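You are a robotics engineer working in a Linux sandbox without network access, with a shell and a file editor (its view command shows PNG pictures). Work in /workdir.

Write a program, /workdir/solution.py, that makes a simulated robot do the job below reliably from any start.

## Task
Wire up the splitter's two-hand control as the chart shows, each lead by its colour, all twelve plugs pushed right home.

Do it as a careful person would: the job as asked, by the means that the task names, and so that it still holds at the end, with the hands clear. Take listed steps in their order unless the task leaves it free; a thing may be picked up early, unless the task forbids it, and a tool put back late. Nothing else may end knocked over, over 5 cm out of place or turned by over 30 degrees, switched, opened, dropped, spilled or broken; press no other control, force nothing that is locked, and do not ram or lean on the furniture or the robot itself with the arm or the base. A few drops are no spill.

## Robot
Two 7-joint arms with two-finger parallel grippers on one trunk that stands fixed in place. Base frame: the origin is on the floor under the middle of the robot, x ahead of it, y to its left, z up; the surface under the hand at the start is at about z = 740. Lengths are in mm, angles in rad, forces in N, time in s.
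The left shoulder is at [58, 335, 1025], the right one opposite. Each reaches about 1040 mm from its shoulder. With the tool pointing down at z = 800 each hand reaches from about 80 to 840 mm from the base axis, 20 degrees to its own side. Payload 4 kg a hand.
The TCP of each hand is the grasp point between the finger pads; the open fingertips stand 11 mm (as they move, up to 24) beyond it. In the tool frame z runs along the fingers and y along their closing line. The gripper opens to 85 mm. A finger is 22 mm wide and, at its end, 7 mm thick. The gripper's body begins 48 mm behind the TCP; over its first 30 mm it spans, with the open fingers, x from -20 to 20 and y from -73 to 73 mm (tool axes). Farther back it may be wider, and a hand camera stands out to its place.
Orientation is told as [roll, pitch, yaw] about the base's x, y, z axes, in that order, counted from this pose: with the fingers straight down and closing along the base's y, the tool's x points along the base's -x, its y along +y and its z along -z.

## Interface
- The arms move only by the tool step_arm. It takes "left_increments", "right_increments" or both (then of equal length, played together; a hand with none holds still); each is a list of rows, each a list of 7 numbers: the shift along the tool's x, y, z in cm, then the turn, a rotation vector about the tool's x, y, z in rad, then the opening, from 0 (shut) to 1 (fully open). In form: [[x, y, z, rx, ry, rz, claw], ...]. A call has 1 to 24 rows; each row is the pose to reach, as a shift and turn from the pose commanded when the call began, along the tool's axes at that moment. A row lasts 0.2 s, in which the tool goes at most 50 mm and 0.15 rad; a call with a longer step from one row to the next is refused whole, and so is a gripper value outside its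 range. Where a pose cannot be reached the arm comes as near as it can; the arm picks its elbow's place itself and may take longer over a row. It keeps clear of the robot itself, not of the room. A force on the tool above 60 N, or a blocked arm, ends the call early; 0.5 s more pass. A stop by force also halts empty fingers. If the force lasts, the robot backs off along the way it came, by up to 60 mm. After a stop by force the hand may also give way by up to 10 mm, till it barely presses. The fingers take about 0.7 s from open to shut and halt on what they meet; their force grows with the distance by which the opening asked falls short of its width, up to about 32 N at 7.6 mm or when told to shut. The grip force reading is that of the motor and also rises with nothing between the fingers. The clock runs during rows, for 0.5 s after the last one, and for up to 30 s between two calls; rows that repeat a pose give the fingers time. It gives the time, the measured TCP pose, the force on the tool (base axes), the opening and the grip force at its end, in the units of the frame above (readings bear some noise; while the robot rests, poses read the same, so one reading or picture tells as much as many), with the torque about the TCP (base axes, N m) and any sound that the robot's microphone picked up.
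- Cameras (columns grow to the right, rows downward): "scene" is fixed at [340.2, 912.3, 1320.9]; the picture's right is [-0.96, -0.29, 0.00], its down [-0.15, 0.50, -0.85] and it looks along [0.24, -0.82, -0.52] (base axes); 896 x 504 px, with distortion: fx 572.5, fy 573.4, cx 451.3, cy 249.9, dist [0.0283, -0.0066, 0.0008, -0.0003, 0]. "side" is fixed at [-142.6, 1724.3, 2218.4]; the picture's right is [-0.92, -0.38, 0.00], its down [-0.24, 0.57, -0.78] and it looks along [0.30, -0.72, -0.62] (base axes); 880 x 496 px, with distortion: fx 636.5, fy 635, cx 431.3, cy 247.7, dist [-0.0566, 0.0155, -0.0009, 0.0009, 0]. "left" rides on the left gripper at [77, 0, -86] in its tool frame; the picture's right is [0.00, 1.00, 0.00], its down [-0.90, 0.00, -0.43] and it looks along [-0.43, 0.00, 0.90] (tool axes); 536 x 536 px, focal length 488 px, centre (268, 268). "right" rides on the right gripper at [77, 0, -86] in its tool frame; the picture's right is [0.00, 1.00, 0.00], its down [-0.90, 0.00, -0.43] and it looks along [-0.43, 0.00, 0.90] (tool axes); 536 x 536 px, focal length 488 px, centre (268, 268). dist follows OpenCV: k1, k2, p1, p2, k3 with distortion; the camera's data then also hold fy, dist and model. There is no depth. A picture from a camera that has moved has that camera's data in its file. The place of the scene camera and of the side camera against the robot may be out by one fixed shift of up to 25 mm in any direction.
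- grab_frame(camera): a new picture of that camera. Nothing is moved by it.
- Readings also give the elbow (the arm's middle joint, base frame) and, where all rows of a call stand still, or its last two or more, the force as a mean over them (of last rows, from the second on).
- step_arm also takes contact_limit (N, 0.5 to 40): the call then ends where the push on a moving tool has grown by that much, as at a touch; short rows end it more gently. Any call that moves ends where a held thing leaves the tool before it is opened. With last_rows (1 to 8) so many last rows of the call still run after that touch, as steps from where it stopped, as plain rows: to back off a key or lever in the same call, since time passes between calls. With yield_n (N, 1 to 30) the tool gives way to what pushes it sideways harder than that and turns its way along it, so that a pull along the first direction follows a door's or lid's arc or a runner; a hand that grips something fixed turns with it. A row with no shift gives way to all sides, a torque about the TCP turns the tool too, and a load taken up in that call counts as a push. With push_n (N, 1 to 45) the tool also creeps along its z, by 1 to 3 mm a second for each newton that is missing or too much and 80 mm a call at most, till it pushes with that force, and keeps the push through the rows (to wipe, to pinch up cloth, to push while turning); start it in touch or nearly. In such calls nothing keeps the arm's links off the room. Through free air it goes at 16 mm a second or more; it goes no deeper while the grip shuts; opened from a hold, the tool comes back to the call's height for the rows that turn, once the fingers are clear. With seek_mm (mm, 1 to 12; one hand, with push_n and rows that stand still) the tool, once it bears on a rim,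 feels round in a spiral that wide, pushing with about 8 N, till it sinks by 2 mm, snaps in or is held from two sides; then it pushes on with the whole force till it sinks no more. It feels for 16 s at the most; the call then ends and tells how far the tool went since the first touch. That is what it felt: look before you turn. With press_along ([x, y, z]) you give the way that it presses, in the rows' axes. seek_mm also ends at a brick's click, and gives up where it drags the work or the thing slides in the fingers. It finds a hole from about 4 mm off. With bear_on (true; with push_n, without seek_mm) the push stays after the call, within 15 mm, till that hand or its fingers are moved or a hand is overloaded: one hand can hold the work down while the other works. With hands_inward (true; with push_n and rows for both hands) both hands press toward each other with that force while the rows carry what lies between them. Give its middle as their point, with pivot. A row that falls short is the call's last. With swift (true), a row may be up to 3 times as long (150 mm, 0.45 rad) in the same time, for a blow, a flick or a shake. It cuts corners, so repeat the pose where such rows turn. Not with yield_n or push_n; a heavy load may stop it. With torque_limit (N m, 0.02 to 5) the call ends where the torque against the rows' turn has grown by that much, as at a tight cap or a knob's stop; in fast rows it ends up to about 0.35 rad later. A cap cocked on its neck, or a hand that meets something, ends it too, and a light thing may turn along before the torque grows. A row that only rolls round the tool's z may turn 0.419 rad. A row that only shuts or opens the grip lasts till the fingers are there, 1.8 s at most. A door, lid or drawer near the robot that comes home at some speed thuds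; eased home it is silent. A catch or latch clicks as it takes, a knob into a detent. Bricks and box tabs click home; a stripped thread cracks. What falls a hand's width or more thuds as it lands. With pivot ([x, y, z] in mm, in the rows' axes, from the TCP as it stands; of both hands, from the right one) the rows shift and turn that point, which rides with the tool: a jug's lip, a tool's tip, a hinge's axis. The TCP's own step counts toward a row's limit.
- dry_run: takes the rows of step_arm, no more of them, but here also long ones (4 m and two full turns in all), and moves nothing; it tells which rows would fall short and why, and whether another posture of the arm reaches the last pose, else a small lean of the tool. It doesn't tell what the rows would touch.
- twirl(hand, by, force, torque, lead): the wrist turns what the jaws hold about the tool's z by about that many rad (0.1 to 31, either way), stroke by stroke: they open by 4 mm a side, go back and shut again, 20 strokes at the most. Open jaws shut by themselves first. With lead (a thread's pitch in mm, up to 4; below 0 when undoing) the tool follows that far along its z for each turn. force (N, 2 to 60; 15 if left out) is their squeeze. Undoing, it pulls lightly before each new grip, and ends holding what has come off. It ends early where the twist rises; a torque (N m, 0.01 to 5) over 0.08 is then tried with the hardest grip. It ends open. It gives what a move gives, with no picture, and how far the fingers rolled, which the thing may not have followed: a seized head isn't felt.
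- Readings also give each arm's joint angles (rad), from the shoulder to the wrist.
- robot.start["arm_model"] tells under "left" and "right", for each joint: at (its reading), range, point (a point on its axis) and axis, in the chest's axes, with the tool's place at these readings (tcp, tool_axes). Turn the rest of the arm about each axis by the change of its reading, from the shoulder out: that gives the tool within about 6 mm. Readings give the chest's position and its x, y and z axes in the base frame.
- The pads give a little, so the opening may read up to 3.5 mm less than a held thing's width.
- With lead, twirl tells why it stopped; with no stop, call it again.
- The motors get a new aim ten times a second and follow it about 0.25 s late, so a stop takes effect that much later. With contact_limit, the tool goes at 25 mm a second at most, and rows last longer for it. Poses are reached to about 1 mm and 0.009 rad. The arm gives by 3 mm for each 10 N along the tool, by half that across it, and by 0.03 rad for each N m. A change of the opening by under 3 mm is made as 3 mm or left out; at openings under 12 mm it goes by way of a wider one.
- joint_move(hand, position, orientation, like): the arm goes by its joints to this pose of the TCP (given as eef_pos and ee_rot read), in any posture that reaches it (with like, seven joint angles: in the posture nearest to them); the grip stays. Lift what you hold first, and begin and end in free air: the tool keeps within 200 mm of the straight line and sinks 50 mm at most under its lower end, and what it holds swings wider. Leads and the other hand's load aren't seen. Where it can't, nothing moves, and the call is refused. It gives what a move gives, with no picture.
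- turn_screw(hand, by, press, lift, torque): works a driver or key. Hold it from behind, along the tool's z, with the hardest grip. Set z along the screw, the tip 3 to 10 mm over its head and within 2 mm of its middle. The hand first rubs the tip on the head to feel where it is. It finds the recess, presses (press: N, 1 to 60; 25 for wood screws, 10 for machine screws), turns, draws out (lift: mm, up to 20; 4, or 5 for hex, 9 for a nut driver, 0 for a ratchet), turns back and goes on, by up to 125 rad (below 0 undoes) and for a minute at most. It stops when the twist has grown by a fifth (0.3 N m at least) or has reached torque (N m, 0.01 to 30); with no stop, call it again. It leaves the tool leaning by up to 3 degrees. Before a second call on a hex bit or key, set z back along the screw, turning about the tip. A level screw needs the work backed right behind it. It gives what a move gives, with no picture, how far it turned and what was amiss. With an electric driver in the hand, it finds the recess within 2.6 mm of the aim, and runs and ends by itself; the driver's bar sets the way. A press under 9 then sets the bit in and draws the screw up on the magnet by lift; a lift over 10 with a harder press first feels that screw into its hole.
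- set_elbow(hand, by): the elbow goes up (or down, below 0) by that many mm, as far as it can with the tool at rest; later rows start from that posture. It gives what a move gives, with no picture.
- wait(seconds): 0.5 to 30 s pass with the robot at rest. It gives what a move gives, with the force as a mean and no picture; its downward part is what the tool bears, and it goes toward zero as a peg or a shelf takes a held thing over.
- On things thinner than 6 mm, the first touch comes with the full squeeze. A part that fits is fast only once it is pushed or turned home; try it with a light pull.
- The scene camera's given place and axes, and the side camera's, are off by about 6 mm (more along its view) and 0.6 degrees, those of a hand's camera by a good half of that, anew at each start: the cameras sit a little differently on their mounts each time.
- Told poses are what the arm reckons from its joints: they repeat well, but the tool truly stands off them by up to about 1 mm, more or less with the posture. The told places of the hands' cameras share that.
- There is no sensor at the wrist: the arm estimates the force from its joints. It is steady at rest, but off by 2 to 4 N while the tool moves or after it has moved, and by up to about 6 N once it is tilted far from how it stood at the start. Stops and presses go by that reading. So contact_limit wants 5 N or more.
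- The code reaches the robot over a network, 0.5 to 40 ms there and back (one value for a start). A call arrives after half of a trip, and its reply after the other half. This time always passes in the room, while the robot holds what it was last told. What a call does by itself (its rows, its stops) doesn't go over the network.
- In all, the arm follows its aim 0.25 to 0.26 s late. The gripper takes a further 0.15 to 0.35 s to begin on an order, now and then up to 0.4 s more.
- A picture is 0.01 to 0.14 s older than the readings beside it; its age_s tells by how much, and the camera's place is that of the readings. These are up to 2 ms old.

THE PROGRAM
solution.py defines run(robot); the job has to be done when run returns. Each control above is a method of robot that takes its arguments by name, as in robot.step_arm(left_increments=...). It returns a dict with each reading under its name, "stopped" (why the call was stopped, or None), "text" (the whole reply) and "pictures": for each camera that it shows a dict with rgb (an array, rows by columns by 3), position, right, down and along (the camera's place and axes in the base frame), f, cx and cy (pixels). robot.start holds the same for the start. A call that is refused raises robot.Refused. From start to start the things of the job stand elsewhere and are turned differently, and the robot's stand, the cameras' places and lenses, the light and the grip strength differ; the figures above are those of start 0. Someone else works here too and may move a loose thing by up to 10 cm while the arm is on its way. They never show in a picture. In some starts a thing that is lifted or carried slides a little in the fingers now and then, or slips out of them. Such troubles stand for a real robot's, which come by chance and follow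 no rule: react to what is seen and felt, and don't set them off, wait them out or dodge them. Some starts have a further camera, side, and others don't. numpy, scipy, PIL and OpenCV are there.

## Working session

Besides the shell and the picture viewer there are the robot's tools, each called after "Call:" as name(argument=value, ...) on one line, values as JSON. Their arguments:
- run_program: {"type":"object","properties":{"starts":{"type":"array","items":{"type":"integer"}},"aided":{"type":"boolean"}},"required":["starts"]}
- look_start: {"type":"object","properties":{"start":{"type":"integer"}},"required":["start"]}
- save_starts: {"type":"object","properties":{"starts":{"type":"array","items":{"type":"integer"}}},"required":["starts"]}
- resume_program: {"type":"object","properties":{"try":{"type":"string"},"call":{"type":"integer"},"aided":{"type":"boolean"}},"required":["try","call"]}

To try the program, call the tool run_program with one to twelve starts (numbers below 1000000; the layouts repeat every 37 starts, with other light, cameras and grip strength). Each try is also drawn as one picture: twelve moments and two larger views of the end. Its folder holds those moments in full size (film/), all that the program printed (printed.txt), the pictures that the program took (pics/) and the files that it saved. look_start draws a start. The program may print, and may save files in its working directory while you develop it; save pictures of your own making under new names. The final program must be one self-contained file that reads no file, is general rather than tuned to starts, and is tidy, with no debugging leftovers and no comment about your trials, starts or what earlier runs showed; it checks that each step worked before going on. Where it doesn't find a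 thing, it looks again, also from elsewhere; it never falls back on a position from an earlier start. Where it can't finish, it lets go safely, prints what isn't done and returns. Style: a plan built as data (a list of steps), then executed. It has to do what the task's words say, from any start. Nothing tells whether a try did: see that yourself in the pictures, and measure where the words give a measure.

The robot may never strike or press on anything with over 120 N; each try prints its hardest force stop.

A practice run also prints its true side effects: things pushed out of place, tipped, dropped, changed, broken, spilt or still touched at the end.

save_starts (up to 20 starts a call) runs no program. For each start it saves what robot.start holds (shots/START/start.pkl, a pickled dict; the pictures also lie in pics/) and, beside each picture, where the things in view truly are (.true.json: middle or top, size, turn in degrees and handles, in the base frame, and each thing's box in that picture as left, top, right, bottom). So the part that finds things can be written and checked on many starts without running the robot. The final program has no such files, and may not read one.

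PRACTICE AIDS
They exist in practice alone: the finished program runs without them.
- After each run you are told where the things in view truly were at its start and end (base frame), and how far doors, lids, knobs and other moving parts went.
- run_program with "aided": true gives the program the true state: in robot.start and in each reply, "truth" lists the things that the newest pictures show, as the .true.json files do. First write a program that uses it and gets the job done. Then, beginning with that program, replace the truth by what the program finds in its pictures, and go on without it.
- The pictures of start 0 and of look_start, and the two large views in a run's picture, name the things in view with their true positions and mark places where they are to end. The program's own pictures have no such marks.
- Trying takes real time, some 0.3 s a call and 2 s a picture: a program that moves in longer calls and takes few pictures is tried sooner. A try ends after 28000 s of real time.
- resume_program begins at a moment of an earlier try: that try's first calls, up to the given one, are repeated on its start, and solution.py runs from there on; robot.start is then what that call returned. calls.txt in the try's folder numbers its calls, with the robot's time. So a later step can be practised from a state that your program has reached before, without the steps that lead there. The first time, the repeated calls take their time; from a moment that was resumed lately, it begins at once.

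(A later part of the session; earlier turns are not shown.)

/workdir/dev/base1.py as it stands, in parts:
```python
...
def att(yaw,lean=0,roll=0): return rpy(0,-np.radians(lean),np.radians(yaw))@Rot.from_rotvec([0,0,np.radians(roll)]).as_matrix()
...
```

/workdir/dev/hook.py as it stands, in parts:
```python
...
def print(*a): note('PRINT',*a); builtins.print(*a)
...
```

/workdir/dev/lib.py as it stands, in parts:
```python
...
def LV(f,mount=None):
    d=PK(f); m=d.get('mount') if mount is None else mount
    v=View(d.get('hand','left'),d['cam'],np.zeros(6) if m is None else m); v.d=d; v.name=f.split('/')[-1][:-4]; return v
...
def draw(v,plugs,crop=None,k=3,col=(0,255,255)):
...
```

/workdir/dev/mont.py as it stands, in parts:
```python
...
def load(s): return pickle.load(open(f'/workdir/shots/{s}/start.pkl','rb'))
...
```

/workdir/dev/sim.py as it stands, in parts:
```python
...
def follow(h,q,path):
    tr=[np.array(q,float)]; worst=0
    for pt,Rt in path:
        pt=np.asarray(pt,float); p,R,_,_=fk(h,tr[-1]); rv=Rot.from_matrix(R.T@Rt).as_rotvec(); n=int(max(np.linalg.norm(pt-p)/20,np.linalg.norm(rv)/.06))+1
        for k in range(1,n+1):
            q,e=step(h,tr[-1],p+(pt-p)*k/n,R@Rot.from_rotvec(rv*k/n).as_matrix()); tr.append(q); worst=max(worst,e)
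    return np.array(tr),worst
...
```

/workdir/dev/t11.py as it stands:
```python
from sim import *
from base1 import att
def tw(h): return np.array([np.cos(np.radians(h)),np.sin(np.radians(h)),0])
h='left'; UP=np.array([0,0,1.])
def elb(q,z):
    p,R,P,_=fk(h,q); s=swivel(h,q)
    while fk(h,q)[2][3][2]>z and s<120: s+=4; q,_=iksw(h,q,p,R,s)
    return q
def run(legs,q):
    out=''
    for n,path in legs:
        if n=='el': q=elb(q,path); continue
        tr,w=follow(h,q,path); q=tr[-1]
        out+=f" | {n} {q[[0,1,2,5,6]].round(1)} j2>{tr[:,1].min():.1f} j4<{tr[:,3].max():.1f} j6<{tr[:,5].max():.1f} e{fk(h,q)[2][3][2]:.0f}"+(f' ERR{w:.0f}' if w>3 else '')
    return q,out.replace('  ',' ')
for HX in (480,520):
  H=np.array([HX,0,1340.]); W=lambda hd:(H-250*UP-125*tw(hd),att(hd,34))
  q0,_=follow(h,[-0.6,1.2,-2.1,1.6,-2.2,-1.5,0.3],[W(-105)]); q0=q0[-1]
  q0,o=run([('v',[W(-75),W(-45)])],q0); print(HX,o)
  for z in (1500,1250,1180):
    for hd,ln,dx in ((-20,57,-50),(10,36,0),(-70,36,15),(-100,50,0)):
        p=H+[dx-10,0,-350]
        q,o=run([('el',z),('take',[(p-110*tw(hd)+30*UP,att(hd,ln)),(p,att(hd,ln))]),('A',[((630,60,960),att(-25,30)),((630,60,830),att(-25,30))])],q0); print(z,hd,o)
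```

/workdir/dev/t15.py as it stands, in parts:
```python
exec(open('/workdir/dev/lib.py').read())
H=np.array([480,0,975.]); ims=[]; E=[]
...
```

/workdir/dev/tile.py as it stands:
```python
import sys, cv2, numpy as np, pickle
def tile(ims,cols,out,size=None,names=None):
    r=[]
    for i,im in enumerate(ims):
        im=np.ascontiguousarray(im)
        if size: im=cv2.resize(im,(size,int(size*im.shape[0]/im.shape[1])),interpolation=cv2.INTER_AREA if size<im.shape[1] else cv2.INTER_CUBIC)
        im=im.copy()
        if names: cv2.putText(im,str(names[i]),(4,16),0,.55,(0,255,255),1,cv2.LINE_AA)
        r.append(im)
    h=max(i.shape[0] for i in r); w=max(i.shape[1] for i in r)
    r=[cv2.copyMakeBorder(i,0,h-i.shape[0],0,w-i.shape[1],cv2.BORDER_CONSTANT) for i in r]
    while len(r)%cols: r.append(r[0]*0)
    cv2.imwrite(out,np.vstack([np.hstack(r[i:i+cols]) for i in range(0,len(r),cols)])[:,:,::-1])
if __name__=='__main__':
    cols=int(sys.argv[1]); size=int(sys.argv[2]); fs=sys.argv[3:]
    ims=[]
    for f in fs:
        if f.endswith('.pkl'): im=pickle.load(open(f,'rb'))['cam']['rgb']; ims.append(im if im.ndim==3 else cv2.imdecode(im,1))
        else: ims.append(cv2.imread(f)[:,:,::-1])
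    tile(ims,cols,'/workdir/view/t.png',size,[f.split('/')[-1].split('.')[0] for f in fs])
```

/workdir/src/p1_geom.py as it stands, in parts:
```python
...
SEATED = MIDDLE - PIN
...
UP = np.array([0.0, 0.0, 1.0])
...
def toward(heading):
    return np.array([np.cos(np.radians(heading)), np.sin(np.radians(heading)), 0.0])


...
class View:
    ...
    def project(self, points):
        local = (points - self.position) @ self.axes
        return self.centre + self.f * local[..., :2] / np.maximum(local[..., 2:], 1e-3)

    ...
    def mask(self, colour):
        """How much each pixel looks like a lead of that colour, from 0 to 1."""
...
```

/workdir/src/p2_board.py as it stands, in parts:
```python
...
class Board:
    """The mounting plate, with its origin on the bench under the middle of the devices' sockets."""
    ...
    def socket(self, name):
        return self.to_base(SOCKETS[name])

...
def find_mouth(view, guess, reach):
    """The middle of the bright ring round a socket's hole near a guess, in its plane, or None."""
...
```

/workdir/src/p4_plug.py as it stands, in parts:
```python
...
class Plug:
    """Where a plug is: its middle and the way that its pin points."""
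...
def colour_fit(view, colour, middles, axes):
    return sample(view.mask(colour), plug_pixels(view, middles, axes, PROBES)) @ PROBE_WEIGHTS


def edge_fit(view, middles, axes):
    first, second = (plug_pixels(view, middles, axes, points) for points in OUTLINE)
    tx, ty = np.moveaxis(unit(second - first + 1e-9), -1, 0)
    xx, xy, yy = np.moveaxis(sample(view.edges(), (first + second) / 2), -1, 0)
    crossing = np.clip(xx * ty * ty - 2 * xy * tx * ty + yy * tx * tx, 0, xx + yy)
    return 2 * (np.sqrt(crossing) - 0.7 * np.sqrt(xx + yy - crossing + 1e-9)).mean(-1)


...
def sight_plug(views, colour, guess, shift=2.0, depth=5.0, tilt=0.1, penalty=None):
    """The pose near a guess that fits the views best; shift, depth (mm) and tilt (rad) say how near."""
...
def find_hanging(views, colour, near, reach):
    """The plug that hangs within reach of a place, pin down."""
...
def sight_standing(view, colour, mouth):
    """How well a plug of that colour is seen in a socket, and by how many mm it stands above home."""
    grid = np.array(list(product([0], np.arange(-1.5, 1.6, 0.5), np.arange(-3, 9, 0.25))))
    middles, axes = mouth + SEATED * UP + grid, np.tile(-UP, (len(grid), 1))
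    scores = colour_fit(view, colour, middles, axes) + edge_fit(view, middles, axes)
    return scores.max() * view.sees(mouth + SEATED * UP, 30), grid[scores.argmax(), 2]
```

```bash
cd /workdir; python dev/tile.py 4 400 runs/019_start15/p0065* runs/019_start15/p0067* runs/019_start15/p0069* runs/019_start15/p0072* runs/019_start18/p0742* runs/019_start18/p0744* runs/019_start18/p0746* runs/019_start18/p0749* 2>&1 | tail -1; ls runs/019_start15 | sed -n 15,32p | tr '\n' ' '; ls runs/019_start18 | grep p07[45] | tr '\n' ' '
```

```text
TypeError: 'NoneType' object is not subscriptable
p0021_left.pkl p0023_left.pkl p0044_right.pkl p0046_right.pkl p0048_right.pkl p0051_right.pkl p0065_left.pkl p0067_left.pkl p0069_left.pkl p0076_left.pkl p0078_left.pkl p0080_left.pkl p0087_left.pkl p0089_left.pkl p0091_left.pkl p0094_left.pkl p0098_left.pkl p0109_left.pkl p0742_left.pkl p0744_left.pkl p0746_left.pkl p0749_left.pkl 
```

View /workdir/view/t.png

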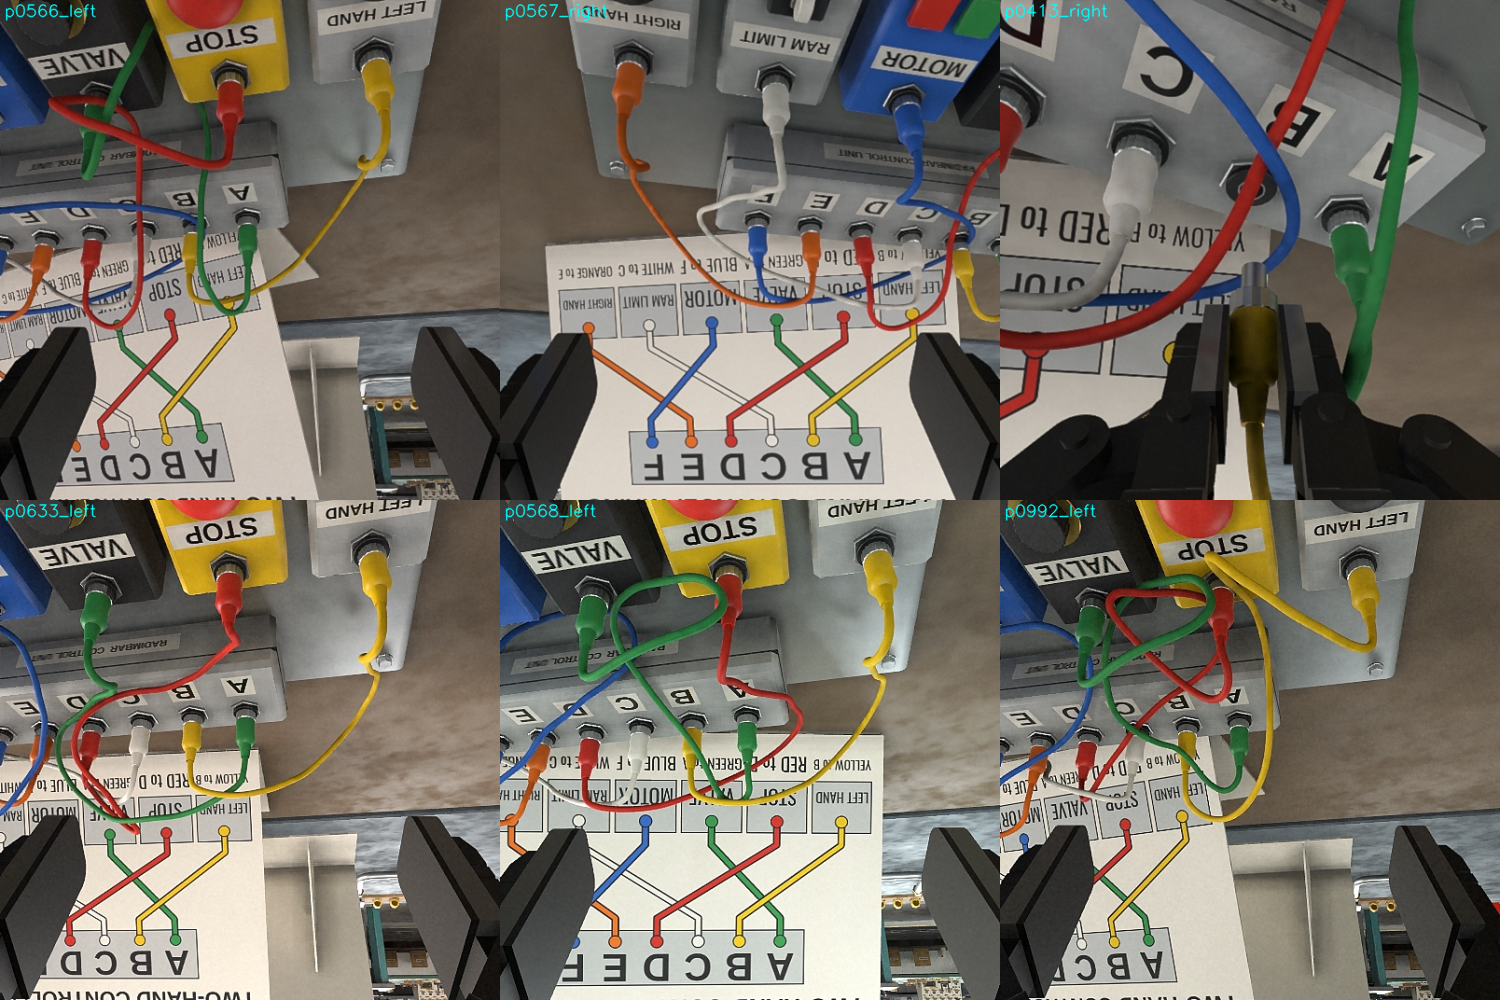

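```bash
cd /workdir; python dev/tile.py 4 400 runs/019_start15/p0065* runs/019_start15/p0067* runs/019_start15/p0069* runs/019_start15/p0094* runs/019_start18/p0742* runs/019_start18/p0744* runs/019_start18/p0746* runs/019_start18/p0749*
```

```text
(no output)
```

View /workdir/view/t.png

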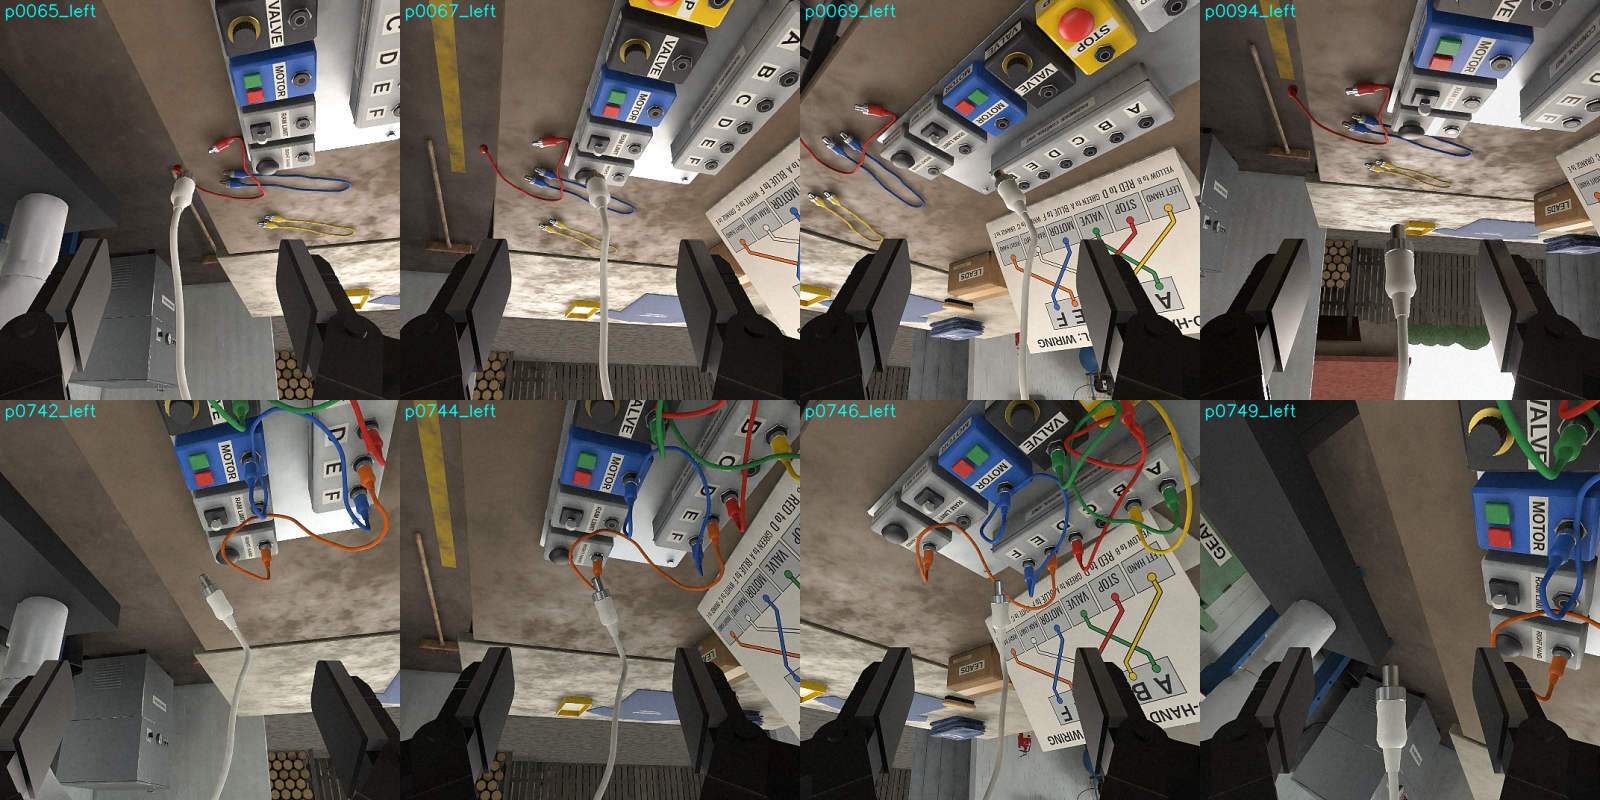

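```bash
cd /workdir; cat > dev/t16.py <<'E'
exec(open('/workdir/dev/lib.py').read())
ims=[]
for run,ns in (('019_start15',(65,67,69)),('019_start18',(742,744,746))):
    vs=[LV(glob.glob(f'runs/{run}/p{n:04d}*')[0]) for n in ns]
    for v in vs:
        T=min((t for t in v.d['truth'] if t['name']=='white plug'),key=lambda t:t['centre'][2]); print(T['centre'],T['tilt'])
    q=find_hanging(vs,'white',np.array([480,0,975.]),(75,75,66))
    b=max((sight_plug(vs,'white',Plug(T['centre'],.55*toward(h)-UP),1,1) for h in range(0,360,45)),key=lambda p:p.score)
    for p in (q,b):
        print(p.middle.round(1),p.axis.round(2),round(p.score,2),[(colour_fit(v,'white',p.middle[None],p.axis[None]).round(2)[0],edge_fit(v,p.middle[None],p.axis[None]).round(2)[0]) for v in vs])
    ims+=[draw(v,[b,q],45,260) for v in vs]
    for v in vs:
        w=LV(glob.glob(f'runs/{run}/{v.name}*')[0]); w.rgb=np.dstack([v.mask('white')]*3); ims.append(draw(w,[b],45,260,(255,0,0)))
tile(ims,6,'view/t.png')
E
python dev/t16.py
```

```text
[475.0, 19.0, 984.0] 28
[475.0, 19.0, 984.0] 28
[475.0, 19.0, 984.0] 28
[522.5  15.4 927.2] [-0.01 -0.46 -0.89] 0.91 [(np.float64(0.88), np.float64(0.31)), (np.float64(0.39), np.float64(0.27)), (np.float64(0.63), np.float64(0.25))]
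[474.8  18.6 984.4] [ 0.02 -0.46 -0.89] 1.12 [(np.float64(0.78), np.float64(0.75)), (np.float64(0.17), np.float64(0.58)), (np.float64(0.25), np.float64(0.83))]
[495.0, -10.0, 975.0] 33
[490.0, -11.0, 975.0] 33
[494.0, -11.0, 975.0] 33
[492.8 -18.7 967.7] [-0.41  0.28 -0.87] 1.34 [(np.float64(0.92), np.float64(0.86)), (np.float64(0.47), np.float64(0.88)), (np.float64(0.5), np.float64(0.38))]
[494.2 -10.8 972. ] [-0.4   0.5  -0.77] 1.2 [(np.float64(0.92), np.float64(0.89)), (np.float64(0.46), np.float64(0.19)), (np.float64(0.61), np.float64(0.53))]
```

View /workdir/view/t.png

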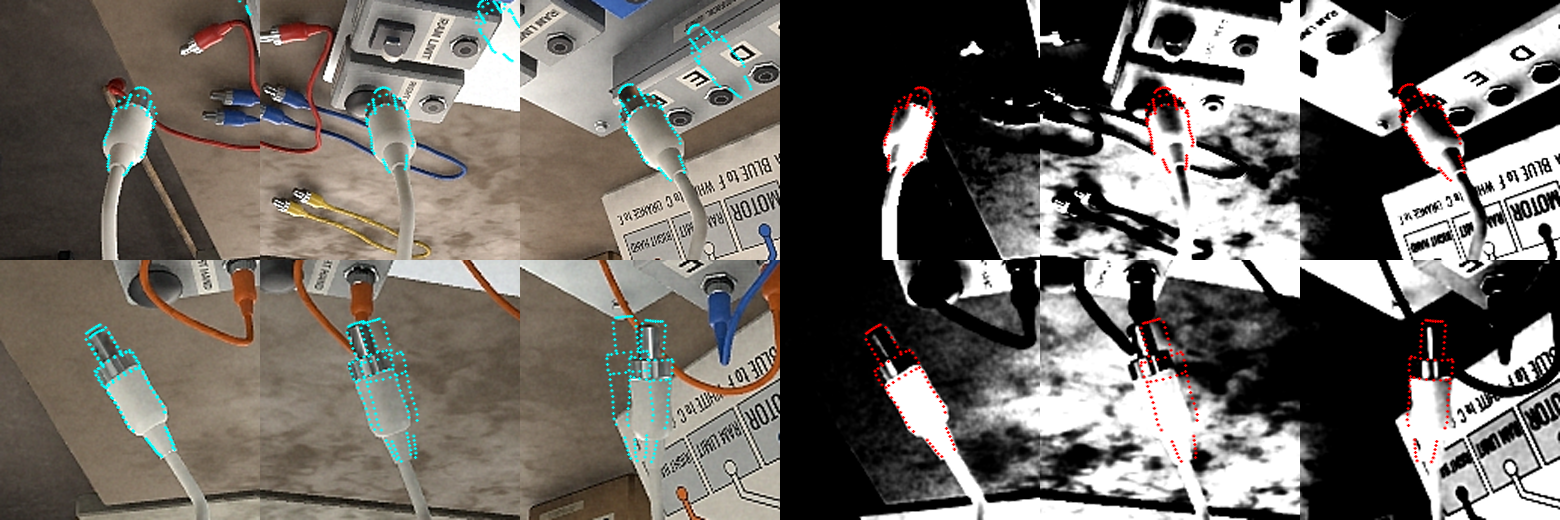

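```bash
cd /workdir; grep -nE "^#7(1[5-9]|[2-4][0-9]) " runs/019_start18/log.txt | cut -c1-130 | tail -24; python - <<'E'
import re,glob,numpy as np
out=[]
for f in sorted(glob.glob('runs/01[89]_*/log.txt')):
    P=[];n=0
    for l in open(f):
        if ' pic ' not in l: continue
        m=re.findall(r'\[(-?\d+),(-?\d+),(-?\d+)\]t',l.split('err')[0])
        if 'still_view' in l: n+=1; P=[m]
        elif 'take_hanging' in l:
            P.append(m)
            if len(P)==4 and all(P):
                Q=np.array([min([list(map(int,x)) for x in p],key=lambda x:x[2]) for p in P]); out.append((n,int(np.ptp(Q,axis=0).max())))
            if len(P)>=4: n=0
print(out)
E
```

```text
867:#725 take_hanging/hold_up t=1178/1849 r [502,-284,1290] F[-2,1,0] op14.4 j[-1.3,0.7,-2.4,1.6,-2.1,-1.3,-0.7] e1352  
868:#726 take_hanging/hold_up t=1181/1855 r [464,-24,1339] F[-2,1,0] op14.4 j[-0.6,0.7,-2.2,1.4,-2.2,-1.2,-0.2] e1341  
869:#727 watch_hanging/swing_to t=1186/1863 l [512,121,1090] F[1,0,0] op85.1 j[-0.4,1.2,-2.0,1.3,-2.3,-1.7,0.7] e1180  
870:#728 pic left watch_hanging/still_view [479,-6,975]t36 [473,-9,1326]t35 rerr[-3.7,-0.0,3.6]t+3
871:#729 still_view/wait t=1189/1870   
872:#730 pic left watch_hanging/still_view [482,-10,975]t35 [473,-9,1326]t35 rerr[-3.7,-0.0,3.6]t+3
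873:#731 still_view/wait t=1193/1877   
874:#732 pic left watch_hanging/still_view [485,-12,975]t34 [473,-9,1326]t35 rerr[-3.7,-0.0,3.6]t+3
875:#733 still_view/wait t=1196/1883   
876:#734 pic left watch_hanging/still_view [489,-14,975]t33 [473,-9,1326]t35 rerr[-3.7,-0.0,3.6]t+3
877:#735 still_view/wait t=1200/1889   
878:#736 pic left watch_hanging/still_view [492,-13,975]t33 [473,-9,1326]t35 rerr[-3.7,-0.0,3.6]t+3
879:#737 still_view/wait t=1203/1896   
880:#738 pic left watch_hanging/still_view [494,-13,975]t33 [473,-9,1326]t35 rerr[-3.7,-0.0,3.6]t+3
881:#739 still_view/wait t=1206/1903   
882:#740 pic left watch_hanging/still_view [495,-11,975]t33 [473,-9,1326]t35 rerr[-3.7,-0.0,3.6]t+3
883:#741 still_view/wait t=1210/1909   
884:#742 pic left watch_hanging/still_view [495,-10,975]t33 [473,-9,1326]t35 rerr[-3.7,-0.0,3.6]t+3
885:#743 take_hanging/watch_hanging t=1212/1913 l [448,121,1090] F[2,-2,0] op60.5 j[-0.7,1.0,-2.1,1.8,-2.2,-1.3,0.0] e1242  
886:#744 pic left take_hanging/watch_hanging [490,-11,975]t33 [473,-9,1326]t35 rerr[-3.7,-0.0,3.6]t+3
887:#745 take_hanging/watch_hanging t=1214/1916 l [392,89,1090] F[1,0,0] op60.5 j[-0.8,0.6,-2.1,2.0,-2.2,-1.0,-0.7] e1364  
888:#746 pic left take_hanging/watch_hanging [494,-11,975]t33 [473,-9,1326]t35 rerr[-3.7,-0.0,3.6]t+3
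890:#748 take_hanging t=1217/1925 l [521,44,989] F[1,0,-1] op60.5 j[0.0,1.3,-1.7,0.7,-2.4,-2.0,0.8] e1136  
891:#749 pic left take_hanging [493,-11,975]t33 [473,-9,1326]t35 rerr[-3.7,0.0,3.6]t+3
[(3, 0), (9, 0), (6, 0), (3, 0), (7, 0), (6, 0), (5, 0), (3, 3), (8, 0), (5, 0), (9, 0), (5, 0), (6, 0), (2, 0), (8, 0), (3, 0), (7, 0), (6, 0), (8, 0), (2, 0), (9, 0), (3, 0), (7, 0), (3, 0), (8, 0), (5, 0), (7, 0), (3, 0), (8, 0), (7, 0), (8, 1), (8, 0), (6, 0), (2, 0), (3, 0), (7, 0), (5, 0), (7, 0), (2, 0), (8, 0), (7, 0), (10, 0), (17, 0), (7, 0), (2, 0), (7, 0), (3, 0), (5, 0), (6, 0), (7, 0), (5, 0), (8, 5), (3, 0), (9, 0), (5, 0), (4, 0), (4, 0), (8, 0), (4, 0), (7, 0), (5, 0), (5, 0), (13, 0), (2, 0), (3, 0), (6, 0), (6, 0), (7, 0), (4, 0), (6, 0), (3, 0), (7, 0), (3, 0), (3, 0)]
```

```bash
cd /workdir/dev; cat > t17.py <<'E'
exec(open('t11.py').read().split('for HX')[0])
H=np.array([480,0,1340.])
for up,lean,hs in ((115,34,(-105,-75,-45)),(80,45,(-108,-80,-52))):
  W=lambda hd:(H-(365-up)*UP-125*tw(hd),att(hd,lean))
  q0,_=follow(h,[-0.6,1.2,-2.1,1.6,-2.2,-1.5,0.3],[W(hs[0])]); print(q0[-1].round(1)); q0=q0[-1]
  q0,o=run([('v',[W(hs[1]),W(hs[2])])],q0); print(o)
  for hd,ln,dx in ((-20,57,-50),(10,36,0),(-70,36,15),(-100,50,0)):
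    p=H+[dx-10,0,-350]; z=1240 if hd>-55 else 1500
    F=np.array([699-14,-205+6,801+30])
    q,o=run([('el',z),('take',[(p-110*tw(hd)+30*UP,att(hd,ln)),(p,att(hd,ln))]),('F',[(F+120*UP,att(-25,32)),(F,att(-25,32))])],q0); print(hd,o)
E
python t17.py; python - <<'E'
import pickle,glob,json,numpy as np
ys=[]
for f in sorted(glob.glob('/workdir/runs/01[089]_*/p001[0-9]*.pkl'))+sorted(glob.glob('/workdir/runs/01[89]_*/p002[0-9]*.pkl')):
    d=pickle.load(open(f,'rb'))
    if d.get('board') is not None: ys.append(tuple(np.round(d['board'][:2],-1)))
print(set(ys))
f=glob.glob('/workdir/shots/0/pics/*scene*.true.json')[0]; print([t['name'] for t in (lambda j: j if isinstance(j,list) else j.get('things',j))(json.load(open(f)))][:30])
E
```

```text
[-0.4  1.2 -2.1  1.3 -2.2 -1.7  0.7]
 | v [-0.8 0.7 -2.1 -1.1 -0.8] j2>0.7 j4<2.0 j6<-1.1 e1353
-20  | take [ 0.2 0.8 -1.4 -1.5 -2.2] j2>0.6 j4<2.4 j6<-1.5 e1330 | F [ 0.4 1.4 -1.3 -1.1 -0.9] j2>0.8 j4<2.3 j6<-1.1 e1115
10  | take [ 0.2 0.9 -1.4 -1.6 -2. ] j2>0.7 j4<2.0 j6<-1.6 e1299 | F [ 0.4 1.4 -1.3 -1.1 -0.9] j2>0.9 j4<1.7 j6<-1.1 e1106
-70  | take [-0.4 1.1 -1.8 -1. -0.3] j2>0.7 j4<2.0 j6<-1.0 e1222 | F [ 0.4 1.3 -1.2 -1.1 -0.9] j2>1.1 j4<1.8 j6<-1.0 e1131
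-100  | take [-0.4 1.5 -2. -1.2 0.4] j2>0.7 j4<2.0 j6<-1.1 e1058 | F [ 0.4 1.4 -1.3 -1.1 -0.9] j2>1.2 j4<1.7 j6<-1.0 e1116
[-0.5  1.4 -2.1  1.3 -2.2 -1.6  0.8]
 | v [-0.9 0.9 -2.1 -0.9 -0.8] j2>0.9 j4<2.2 j6<-0.9 e1297
-20  | take [ 0.2 0.6 -1.2 -1.2 -2.3] j2>0.3 j4<2.5 j6<-1.2 e1382 | F [ 0.5 1.3 -1.1 -1. -0.9] j2>0.6 j4<2.3 j6<-1.0 e1145
10  | take [ 0.3 0.7 -1.2 -1.5 -2. ] j2>0.5 j4<2.3 j6<-1.2 e1343 | F [ 0.4 1.3 -1.2 -1.1 -0.9] j2>0.7 j4<1.7 j6<-1.1 e1132
-70  | take [-0.4 1.1 -1.8 -1. -0.3] j2>0.9 j4<2.2 j6<-0.9 e1219 | F [ 0.4 1.3 -1.2 -1.1 -0.9] j2>1.1 j4<1.8 j6<-1.0 e1130
-100  | take [-0.4 1.5 -2. -1.2 0.4] j2>0.9 j4<2.2 j6<-0.9 e1060 | F [ 0.4 1.4 -1.3 -1.1 -0.9] j2>1.2 j4<1.7 j6<-1.0 e1118
{(np.float64(530.0), np.float64(0.0)), (np.float64(580.0), np.float64(-0.0)), (np.float64(530.0), np.float64(50.0)), (np.float64(530.0), np.float64(-50.0)), (np.float64(580.0), np.float64(-50.0))}
['green lead', 'green plug', 'green plug', 'yellow lead', 'yellow plug', 'yellow plug', 'white lead', 'white plug', 'white plug', 'red lead', 'red plug', 'red plug', 'orange lead', 'orange plug', 'orange plug', 'blue lead']
```

```bash
cd /workdir; python - <<'E'
import re,glob
for f in sorted(glob.glob('runs/01[89]_*/log.txt')):
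    o=[]
    for l in open(f):
        if 'plug_in/look_at_held' in l: e=re.findall(r'([lr])err\[([^\]]*)\]t([-+]\d+)',l); h=l.split()[2][0]; er=[x for x in e if x[0]==h]
        if l.startswith('>> mouth'): o.append(l.split()[2][:3]+':')
        if l.startswith('>> tap'): o[-1]+=' '+l.split()[-1]
        if l.startswith('>> rock') and o: o[-1]+=' R'+l.split()[4]+('s' if 'snap' in l else '')
        if 'plug_in/let_go' in l and ' pic ' in l: pass
    print(f[5:16],' | '.join(o[:14]))
E
grep -m3 -A22 "plug_in/look_at_held" runs/019_start26/log.txt | cut -c1-150 | head -24
```

```text
018_start1/ C: 0.0 0.1 6.0 R12.6s R13.0s | RAM: -0.8 -0.7 4.9 R14.4s R14.8s | D: 7.5 R14.4s R14.5s | STO: 2.3 1.6 6.2 R13.8s R14.0s
018_start2/ C: 6.1 R13.1s R13.2s | RAM: 6.2 R13.3s R13.4s | D: 6.5 R15.1s R15.2s | STO: 5.8 R14.6s R14.7s
018_start5/ C: 2.9 6.7 R15.6s R15.8s | RAM: 4.5 R13.4s R13.7s | D: 5.0 R13.7s R13.9s | STO: 4.9 R13.7s R14.0s
018_start8/ C: 0.2 0.3 5.4 R12.6s R12.8s | RAM: 6.6 R13.9s R14.4s | D: 3.2 3.2 3.2 3.3 3.3 6.0 R15.4s R15.6s | STO: 6.3 R13.3s R13.7s | A: 3.2 3.3 3.3 6.9 R15.4s R15.5s | VAL: 6.7 R14.2s R14.5s | F: 5.2 R13.8s R14.3s | MOT: 1.4 5.0 R13.8s R14.0s | B: 5.9 R14.0s R14.3s | LEF: 7.0 R13.9s R14.2s | E: 2.8 6.1 R11.2 R13.7s R14.1s | RIG: 5.5 R14.0s R14.4s
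019_start15 C: 2.4 2.5 6.2 R14.6s R14.7s | RAM: -0.1 -0.0 5.7 R12.7s R13.0s | D: 5.7 R14.0s R14.1s | STO: 5.5 R14.4s R14.6s | A: 3.8 R4.3 R4.8 | A: 7.0 R15.2s R15.2s | VAL: 0.6 0.8 6.7 R13.0s R13.1s | F: 5.6 R14.2s R14.3s | MOT: 5.1 R10.4 R11.7 R10.5 R11.7 R11.1 R13.2s R13.0s | B: 0.9 1.0 4.6 R13.4s R13.6s | LEF: 2.4 2.5 2.5 5.7 R14.8s R15.0s | E: 3.3 6.3 R15.0s R15.0s | RIG: 0.3 0.3 0.4 0.5 6.0 R12.9s R13.2s
019_start18 C: -8.0 -8.0 -8.3 -8.1 -9.1 -9.1 -9.1 -9.6 -5.4 | C: -15.7 -15.3 -15.4 -15.1 -15.1 -15.1 -15.1 -15.0 -14.9 -14.9 -14.5 | D: 0.9 0.9 5.0 R13.4s R13.5s | STO: 0.7 -0.1 5.7 R12.2s R12.4s | A: 4.7 R13.1s R13.4s | VAL: 4.3 R13.0s R13.2s | F: 1.1 0.7 6.1 R13.0s R13.2s | MOT: 6.3 R10.3 R11.3 R12.3 R13.7s R13.7s | B: 1.3 1.2 4.6 R13.2s R13.3s | LEF: 6.7 R13.5s R13.9s | E: 4.2 R12.6s R12.8s | RIG: 0.0 0.0 6.5 R12.5s R12.8s | C: 5.7 R12.3s R12.3s | RAM: 1.0 0.2 6.3 R12.9s R13.1s R14.5s R13.3s R13.1s R13.1s R14.3s R14.4s R14.6s R14.2s R13.8s R14.2s R13.9s R14.0s R13.9s R13.5s R14.0s R13.8s R14.1s
019_start26 C: 6.7 R14.9s R15.1s | RAM: 0.3 0.6 6.5 R13.6s R14.1s | D: 6.3 R14.3s R14.7s | STO: 5.5 R14.8s R15.3s | A: 5.4 R13.7s R14.5s | VAL: 6.6 R13.7s R14.1s | F: 4.9 R14.4s R14.8s | MOT: 6.8 R14.5s R14.7s | B: 4.4 R12.3 R13.7s | LEF: 2.0 6.8 R14.6s R15.0s | E: 6.8 R15.2s R15.2s | RIG: 5.6 R14.5s R15.1s
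019_start34 C: 5.1 R12.2 R14.5s R14.9s | RAM: 0.6 0.5 0.6 0.7 6.3 R14.1s R14.5s | D: 2.1 2.1 2.2 1.9 2.1 5.8 R14.6s R14.9s | STO: 2.9 5.9 R15.0s R15.3s | A: 4.5 R15.6s R15.7s | VAL: 5.2 R14.1s R14.3s | F: 5.6 R14.7s R14.8s | MOT: 2.5 2.6 2.7 6.0 R14.9s R15.0s | B: 6.4 R10.7 R11.7 R10.9 R13.4s R13.3s | LEF: 2.3 6.2 R14.7s R15.0s | E: 3.9 R4.3 R4.8 | E: 5.8 R12.4 R14.4s R15.1s | RIG: 5.0 R13.7s R14.0s
#82 pic left plug_in/look_at_held [697,21,860]t0 [582,-190,932]t1 lerr[0.7,-0.3,-1.2]t-0 rerr[-1.4,-0.3,1.1]t-0
>> held [ 1.5   0.   -0.05] 0.89
>> mouth C [0.  0.2 0. ]
#83 plug_in t=144/195 l [689,26,847] F[0,2,2] op14.8 j[-0.1,1.2,-1.2,1.4,-1.6,-1.0,-0.9] e1189  
#84 find_hole/press t=146/198 l [690,25,837] F[3,2,7] op14.8 j[-0.1,1.2,-1.2,1.4,-1.6,-1.0,-0.9] e1184  
>> tap 0 0 6.7
#85 rock/press t=149/203 l [691,24,829] F[6,1,16] op14.8 j[-0.1,1.2,-1.2,1.4,-1.6,-1.0,-0.9] e1180  snap
>> rock 22 3 14.9 ['snap']
#86 rock/press t=150/204 l [691,24,829] F[6,0,5] op14.8 j[-0.1,1.2,-1.2,1.4,-1.6,-1.0,-0.9] e1180  
#87 rock/press t=152/209 l [691,24,829] F[2,0,11] op14.8 j[-0.1,1.2,-1.2,1.4,-1.6,-1.0,-0.9] e1182  
>> rock 20 3 15.1 ['snap']
#88 rock/press t=153/210 l [691,24,829] F[3,-2,1] op14.8 j[-0.1,1.2,-1.2,1.4,-1.6,-1.0,-0.9] e1182  
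#89 release/grip t=155/212 l [691,25,829] F[0,0,-1] op28.4 j[-0.1,1.2,-1.2,1.4,-1.6,-1.0,-0.9] e1182  
#90 plug_in/let_go t=156/213 l [664,37,881] F[0,2,2] op28.4 j[-0.1,1.1,-1.2,1.5,-1.7,-1.0,-0.9] e1223  
#91 pic left plug_in/let_go [699,21,812]t1 [582,-190,932]t1 rerr[-1.3,-0.1,1.4]t-0
>> standing C [0.85 0.  ]
#92 plug_in/let_go t=158/216 l [489,225,1021] F[2,4,1] op28.4 j[-0.8,0.8,-1.8,1.8,-2.1,-1.2,-0.7] e1326  
#93 plug_in t=160/219 r [572,-120,859] F[-1,0,1] op14.4 j[-0.3,0.8,-1.1,2.0,-1.3,-0.6,-1.5] e1307  
#94 pic right plug_in/look_at_held [699,21,812]t1 [583,-115,842]t0 rerr[-1.0,-0.4,0.7]t-0
>> held [ 1.  -1.  -0.1] 0.82
>> mouth RAM LIMIT [-0.2 -0.2  0. ]
#95 plug_in t=162/222 r [572,-120,829] F[0,1,-2] op14.4 j[-0.3,0.9,-1.0,2.1,-1.2,-0.7,-1.6] e1283  
#96 find_hole/press t=164/225 r [571,-120,826] F[-5,-2,14] op14.4 j[-0.3,0.9,-1.0,2.1,-1.1,-0.7,-1.6] e1276  
>> tap 0 0 0.3
```

```bash
cd /workdir; cat > dev/t18.py <<'E'
exec(open('/workdir/dev/lib.py').read())
CH={'yellow':('LEFT HAND','B'),'red':('STOP','D'),'green':('VALVE','A'),'blue':('MOTOR','F'),'white':('RAM LIMIT','C'),'orange':('RIGHT HAND','E')}
for run in sys.argv[1:]:
    fs=sorted(glob.glob(run+'/p*.pkl')); prev=None; o=[]
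    for f in fs:
        d=pickle.load(open(f,'rb'))
        if d['tag']=='plug_in/look_at_held': prev=f
        if d['tag']=='plug_in/let_go':
            v,p=LV(f),LV(prev); b=Board(d['board']); tcp=np.array(p.d['st'][p.hand+'_eef_pos'])
            s=min(CH[d['colour']],key=lambda s:np.linalg.norm(b.socket(s)-tcp)); m=b.socket(s); seen=find_mouth(p,m,3)
            a=sight_standing(v,d['colour'],m); c=sight_standing(v,d['colour'],m if seen is None else seen)
            o.append(f"{s[:3]} {a[1]:.1f}/{c[1]:.1f}{'' if seen is not None else '?'}{'' if c[0]>1.65 else '(%.1f)'%c[0]}")
    print(run[-7:],' '.join(o))
E
python dev/t18.py runs/018_* runs/019_*
```

```text
_start1 C 0.5/0.5(0.9) RAM 1.0/1.0 D 1.0/0.5 STO 0.8/1.0
_start2 C 0.2/0.2(0.7) RAM 0.2/0.0(1.6) D 0.2/0.2 STO 1.0/0.8
_start5 C 0.0/0.5(0.9) RAM 0.0/0.8 D 0.2/0.2 STO 0.5/0.8
_start8 C 0.5/0.8(0.8) RAM -0.8/0.5 D 0.0/-0.5 STO 1.0/0.5 A 1.0/0.5 VAL 0.8/1.2 F 0.0/0.0 MOT 0.0/0.8 B 1.2/1.2? LEF 1.8/0.8 E 0.2/0.8 RIG -0.8/0.8
start15 C 0.0/0.0(1.1) RAM 1.0/0.8(1.6) D 0.8/0.0 STO 0.2/0.2 A 0.0/-0.2 VAL 1.0/0.8 F 0.8/0.8? MOT 2.0/1.8 B 0.8/0.0 LEF 1.0/1.0 E 0.0/-0.2(1.2) RIG 0.8/0.5
start18 D 0.8/0.2 STO 1.2/0.2 A 1.2/0.2 VAL 1.2/0.8 F 1.0/0.8 MOT 2.5/1.8 B 1.2/1.2?(1.5) LEF 1.2/0.2 E 1.8/0.5(1.6) RIG 1.2/0.5 C 8.8/8.8?(0.7) RAM 1.5/1.5?
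start26 C 0.0/-0.2(0.9) RAM 0.0/0.0 D 0.2/0.5 STO 0.0/0.2 A 0.8/0.8 VAL 0.2/0.5 F 0.0/0.0 MOT 0.0/0.2 B 0.8/0.5 LEF 0.5/0.5 E 0.5/0.5(1.4) RIG 0.0/0.2
start34 C -0.5/0.0(0.5) RAM -0.2/0.0 D 0.8/0.8 STO 0.0/0.8 A -0.8/-0.2 VAL 0.0/0.5 F 0.0/0.0 MOT -0.8/0.5 B 3.2/3.2? LEF 0.0/0.2 E 0.0/1.0 RIG -0.2/0.5
```

```bash
cd /workdir; cat > dev/t19.py <<'E'
exec(open('/workdir/dev/t18.py').read().split('for run in')[0])
ims=[];nm=[]
for run,S in [a.split(':') for a in sys.argv[1:]]:
    for f in sorted(glob.glob('runs/'+run+'/p*.pkl')):
        d=pickle.load(open(f,'rb'))
        if d['tag'].endswith('let_go') and any(s.startswith(S) for s in CH[d['colour']]):
            v=LV(f); b=Board(d['board']); tcp=np.array(d['st'][v.hand+'_eef_pos']); s=min(CH[d['colour']],key=lambda s:np.linalg.norm(b.socket(s)-tcp))
            if not s.startswith(S) or (len(S)==1 and s!=S): continue
            p=Plug(b.socket(s)+SEATED*UP,-UP); q=Plug(b.socket(s)+6*UP,-UP)
            u=v.project(q.middle); im=cv2.resize(cv2.getRectSubPix(u8(v),(110,110),tuple(map(float,u))),(330,330),interpolation=cv2.INTER_CUBIC); ims.append(im); nm.append(run[-7:]+' '+s); break
tile(ims,5,'view/t.png',None,nm)
E
python dev/t19.py 019_start15:MOT 019_start18:MOT 019_start26:MOT 019_start34:MOT 019_start34:B
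```

```text
(no output)
```

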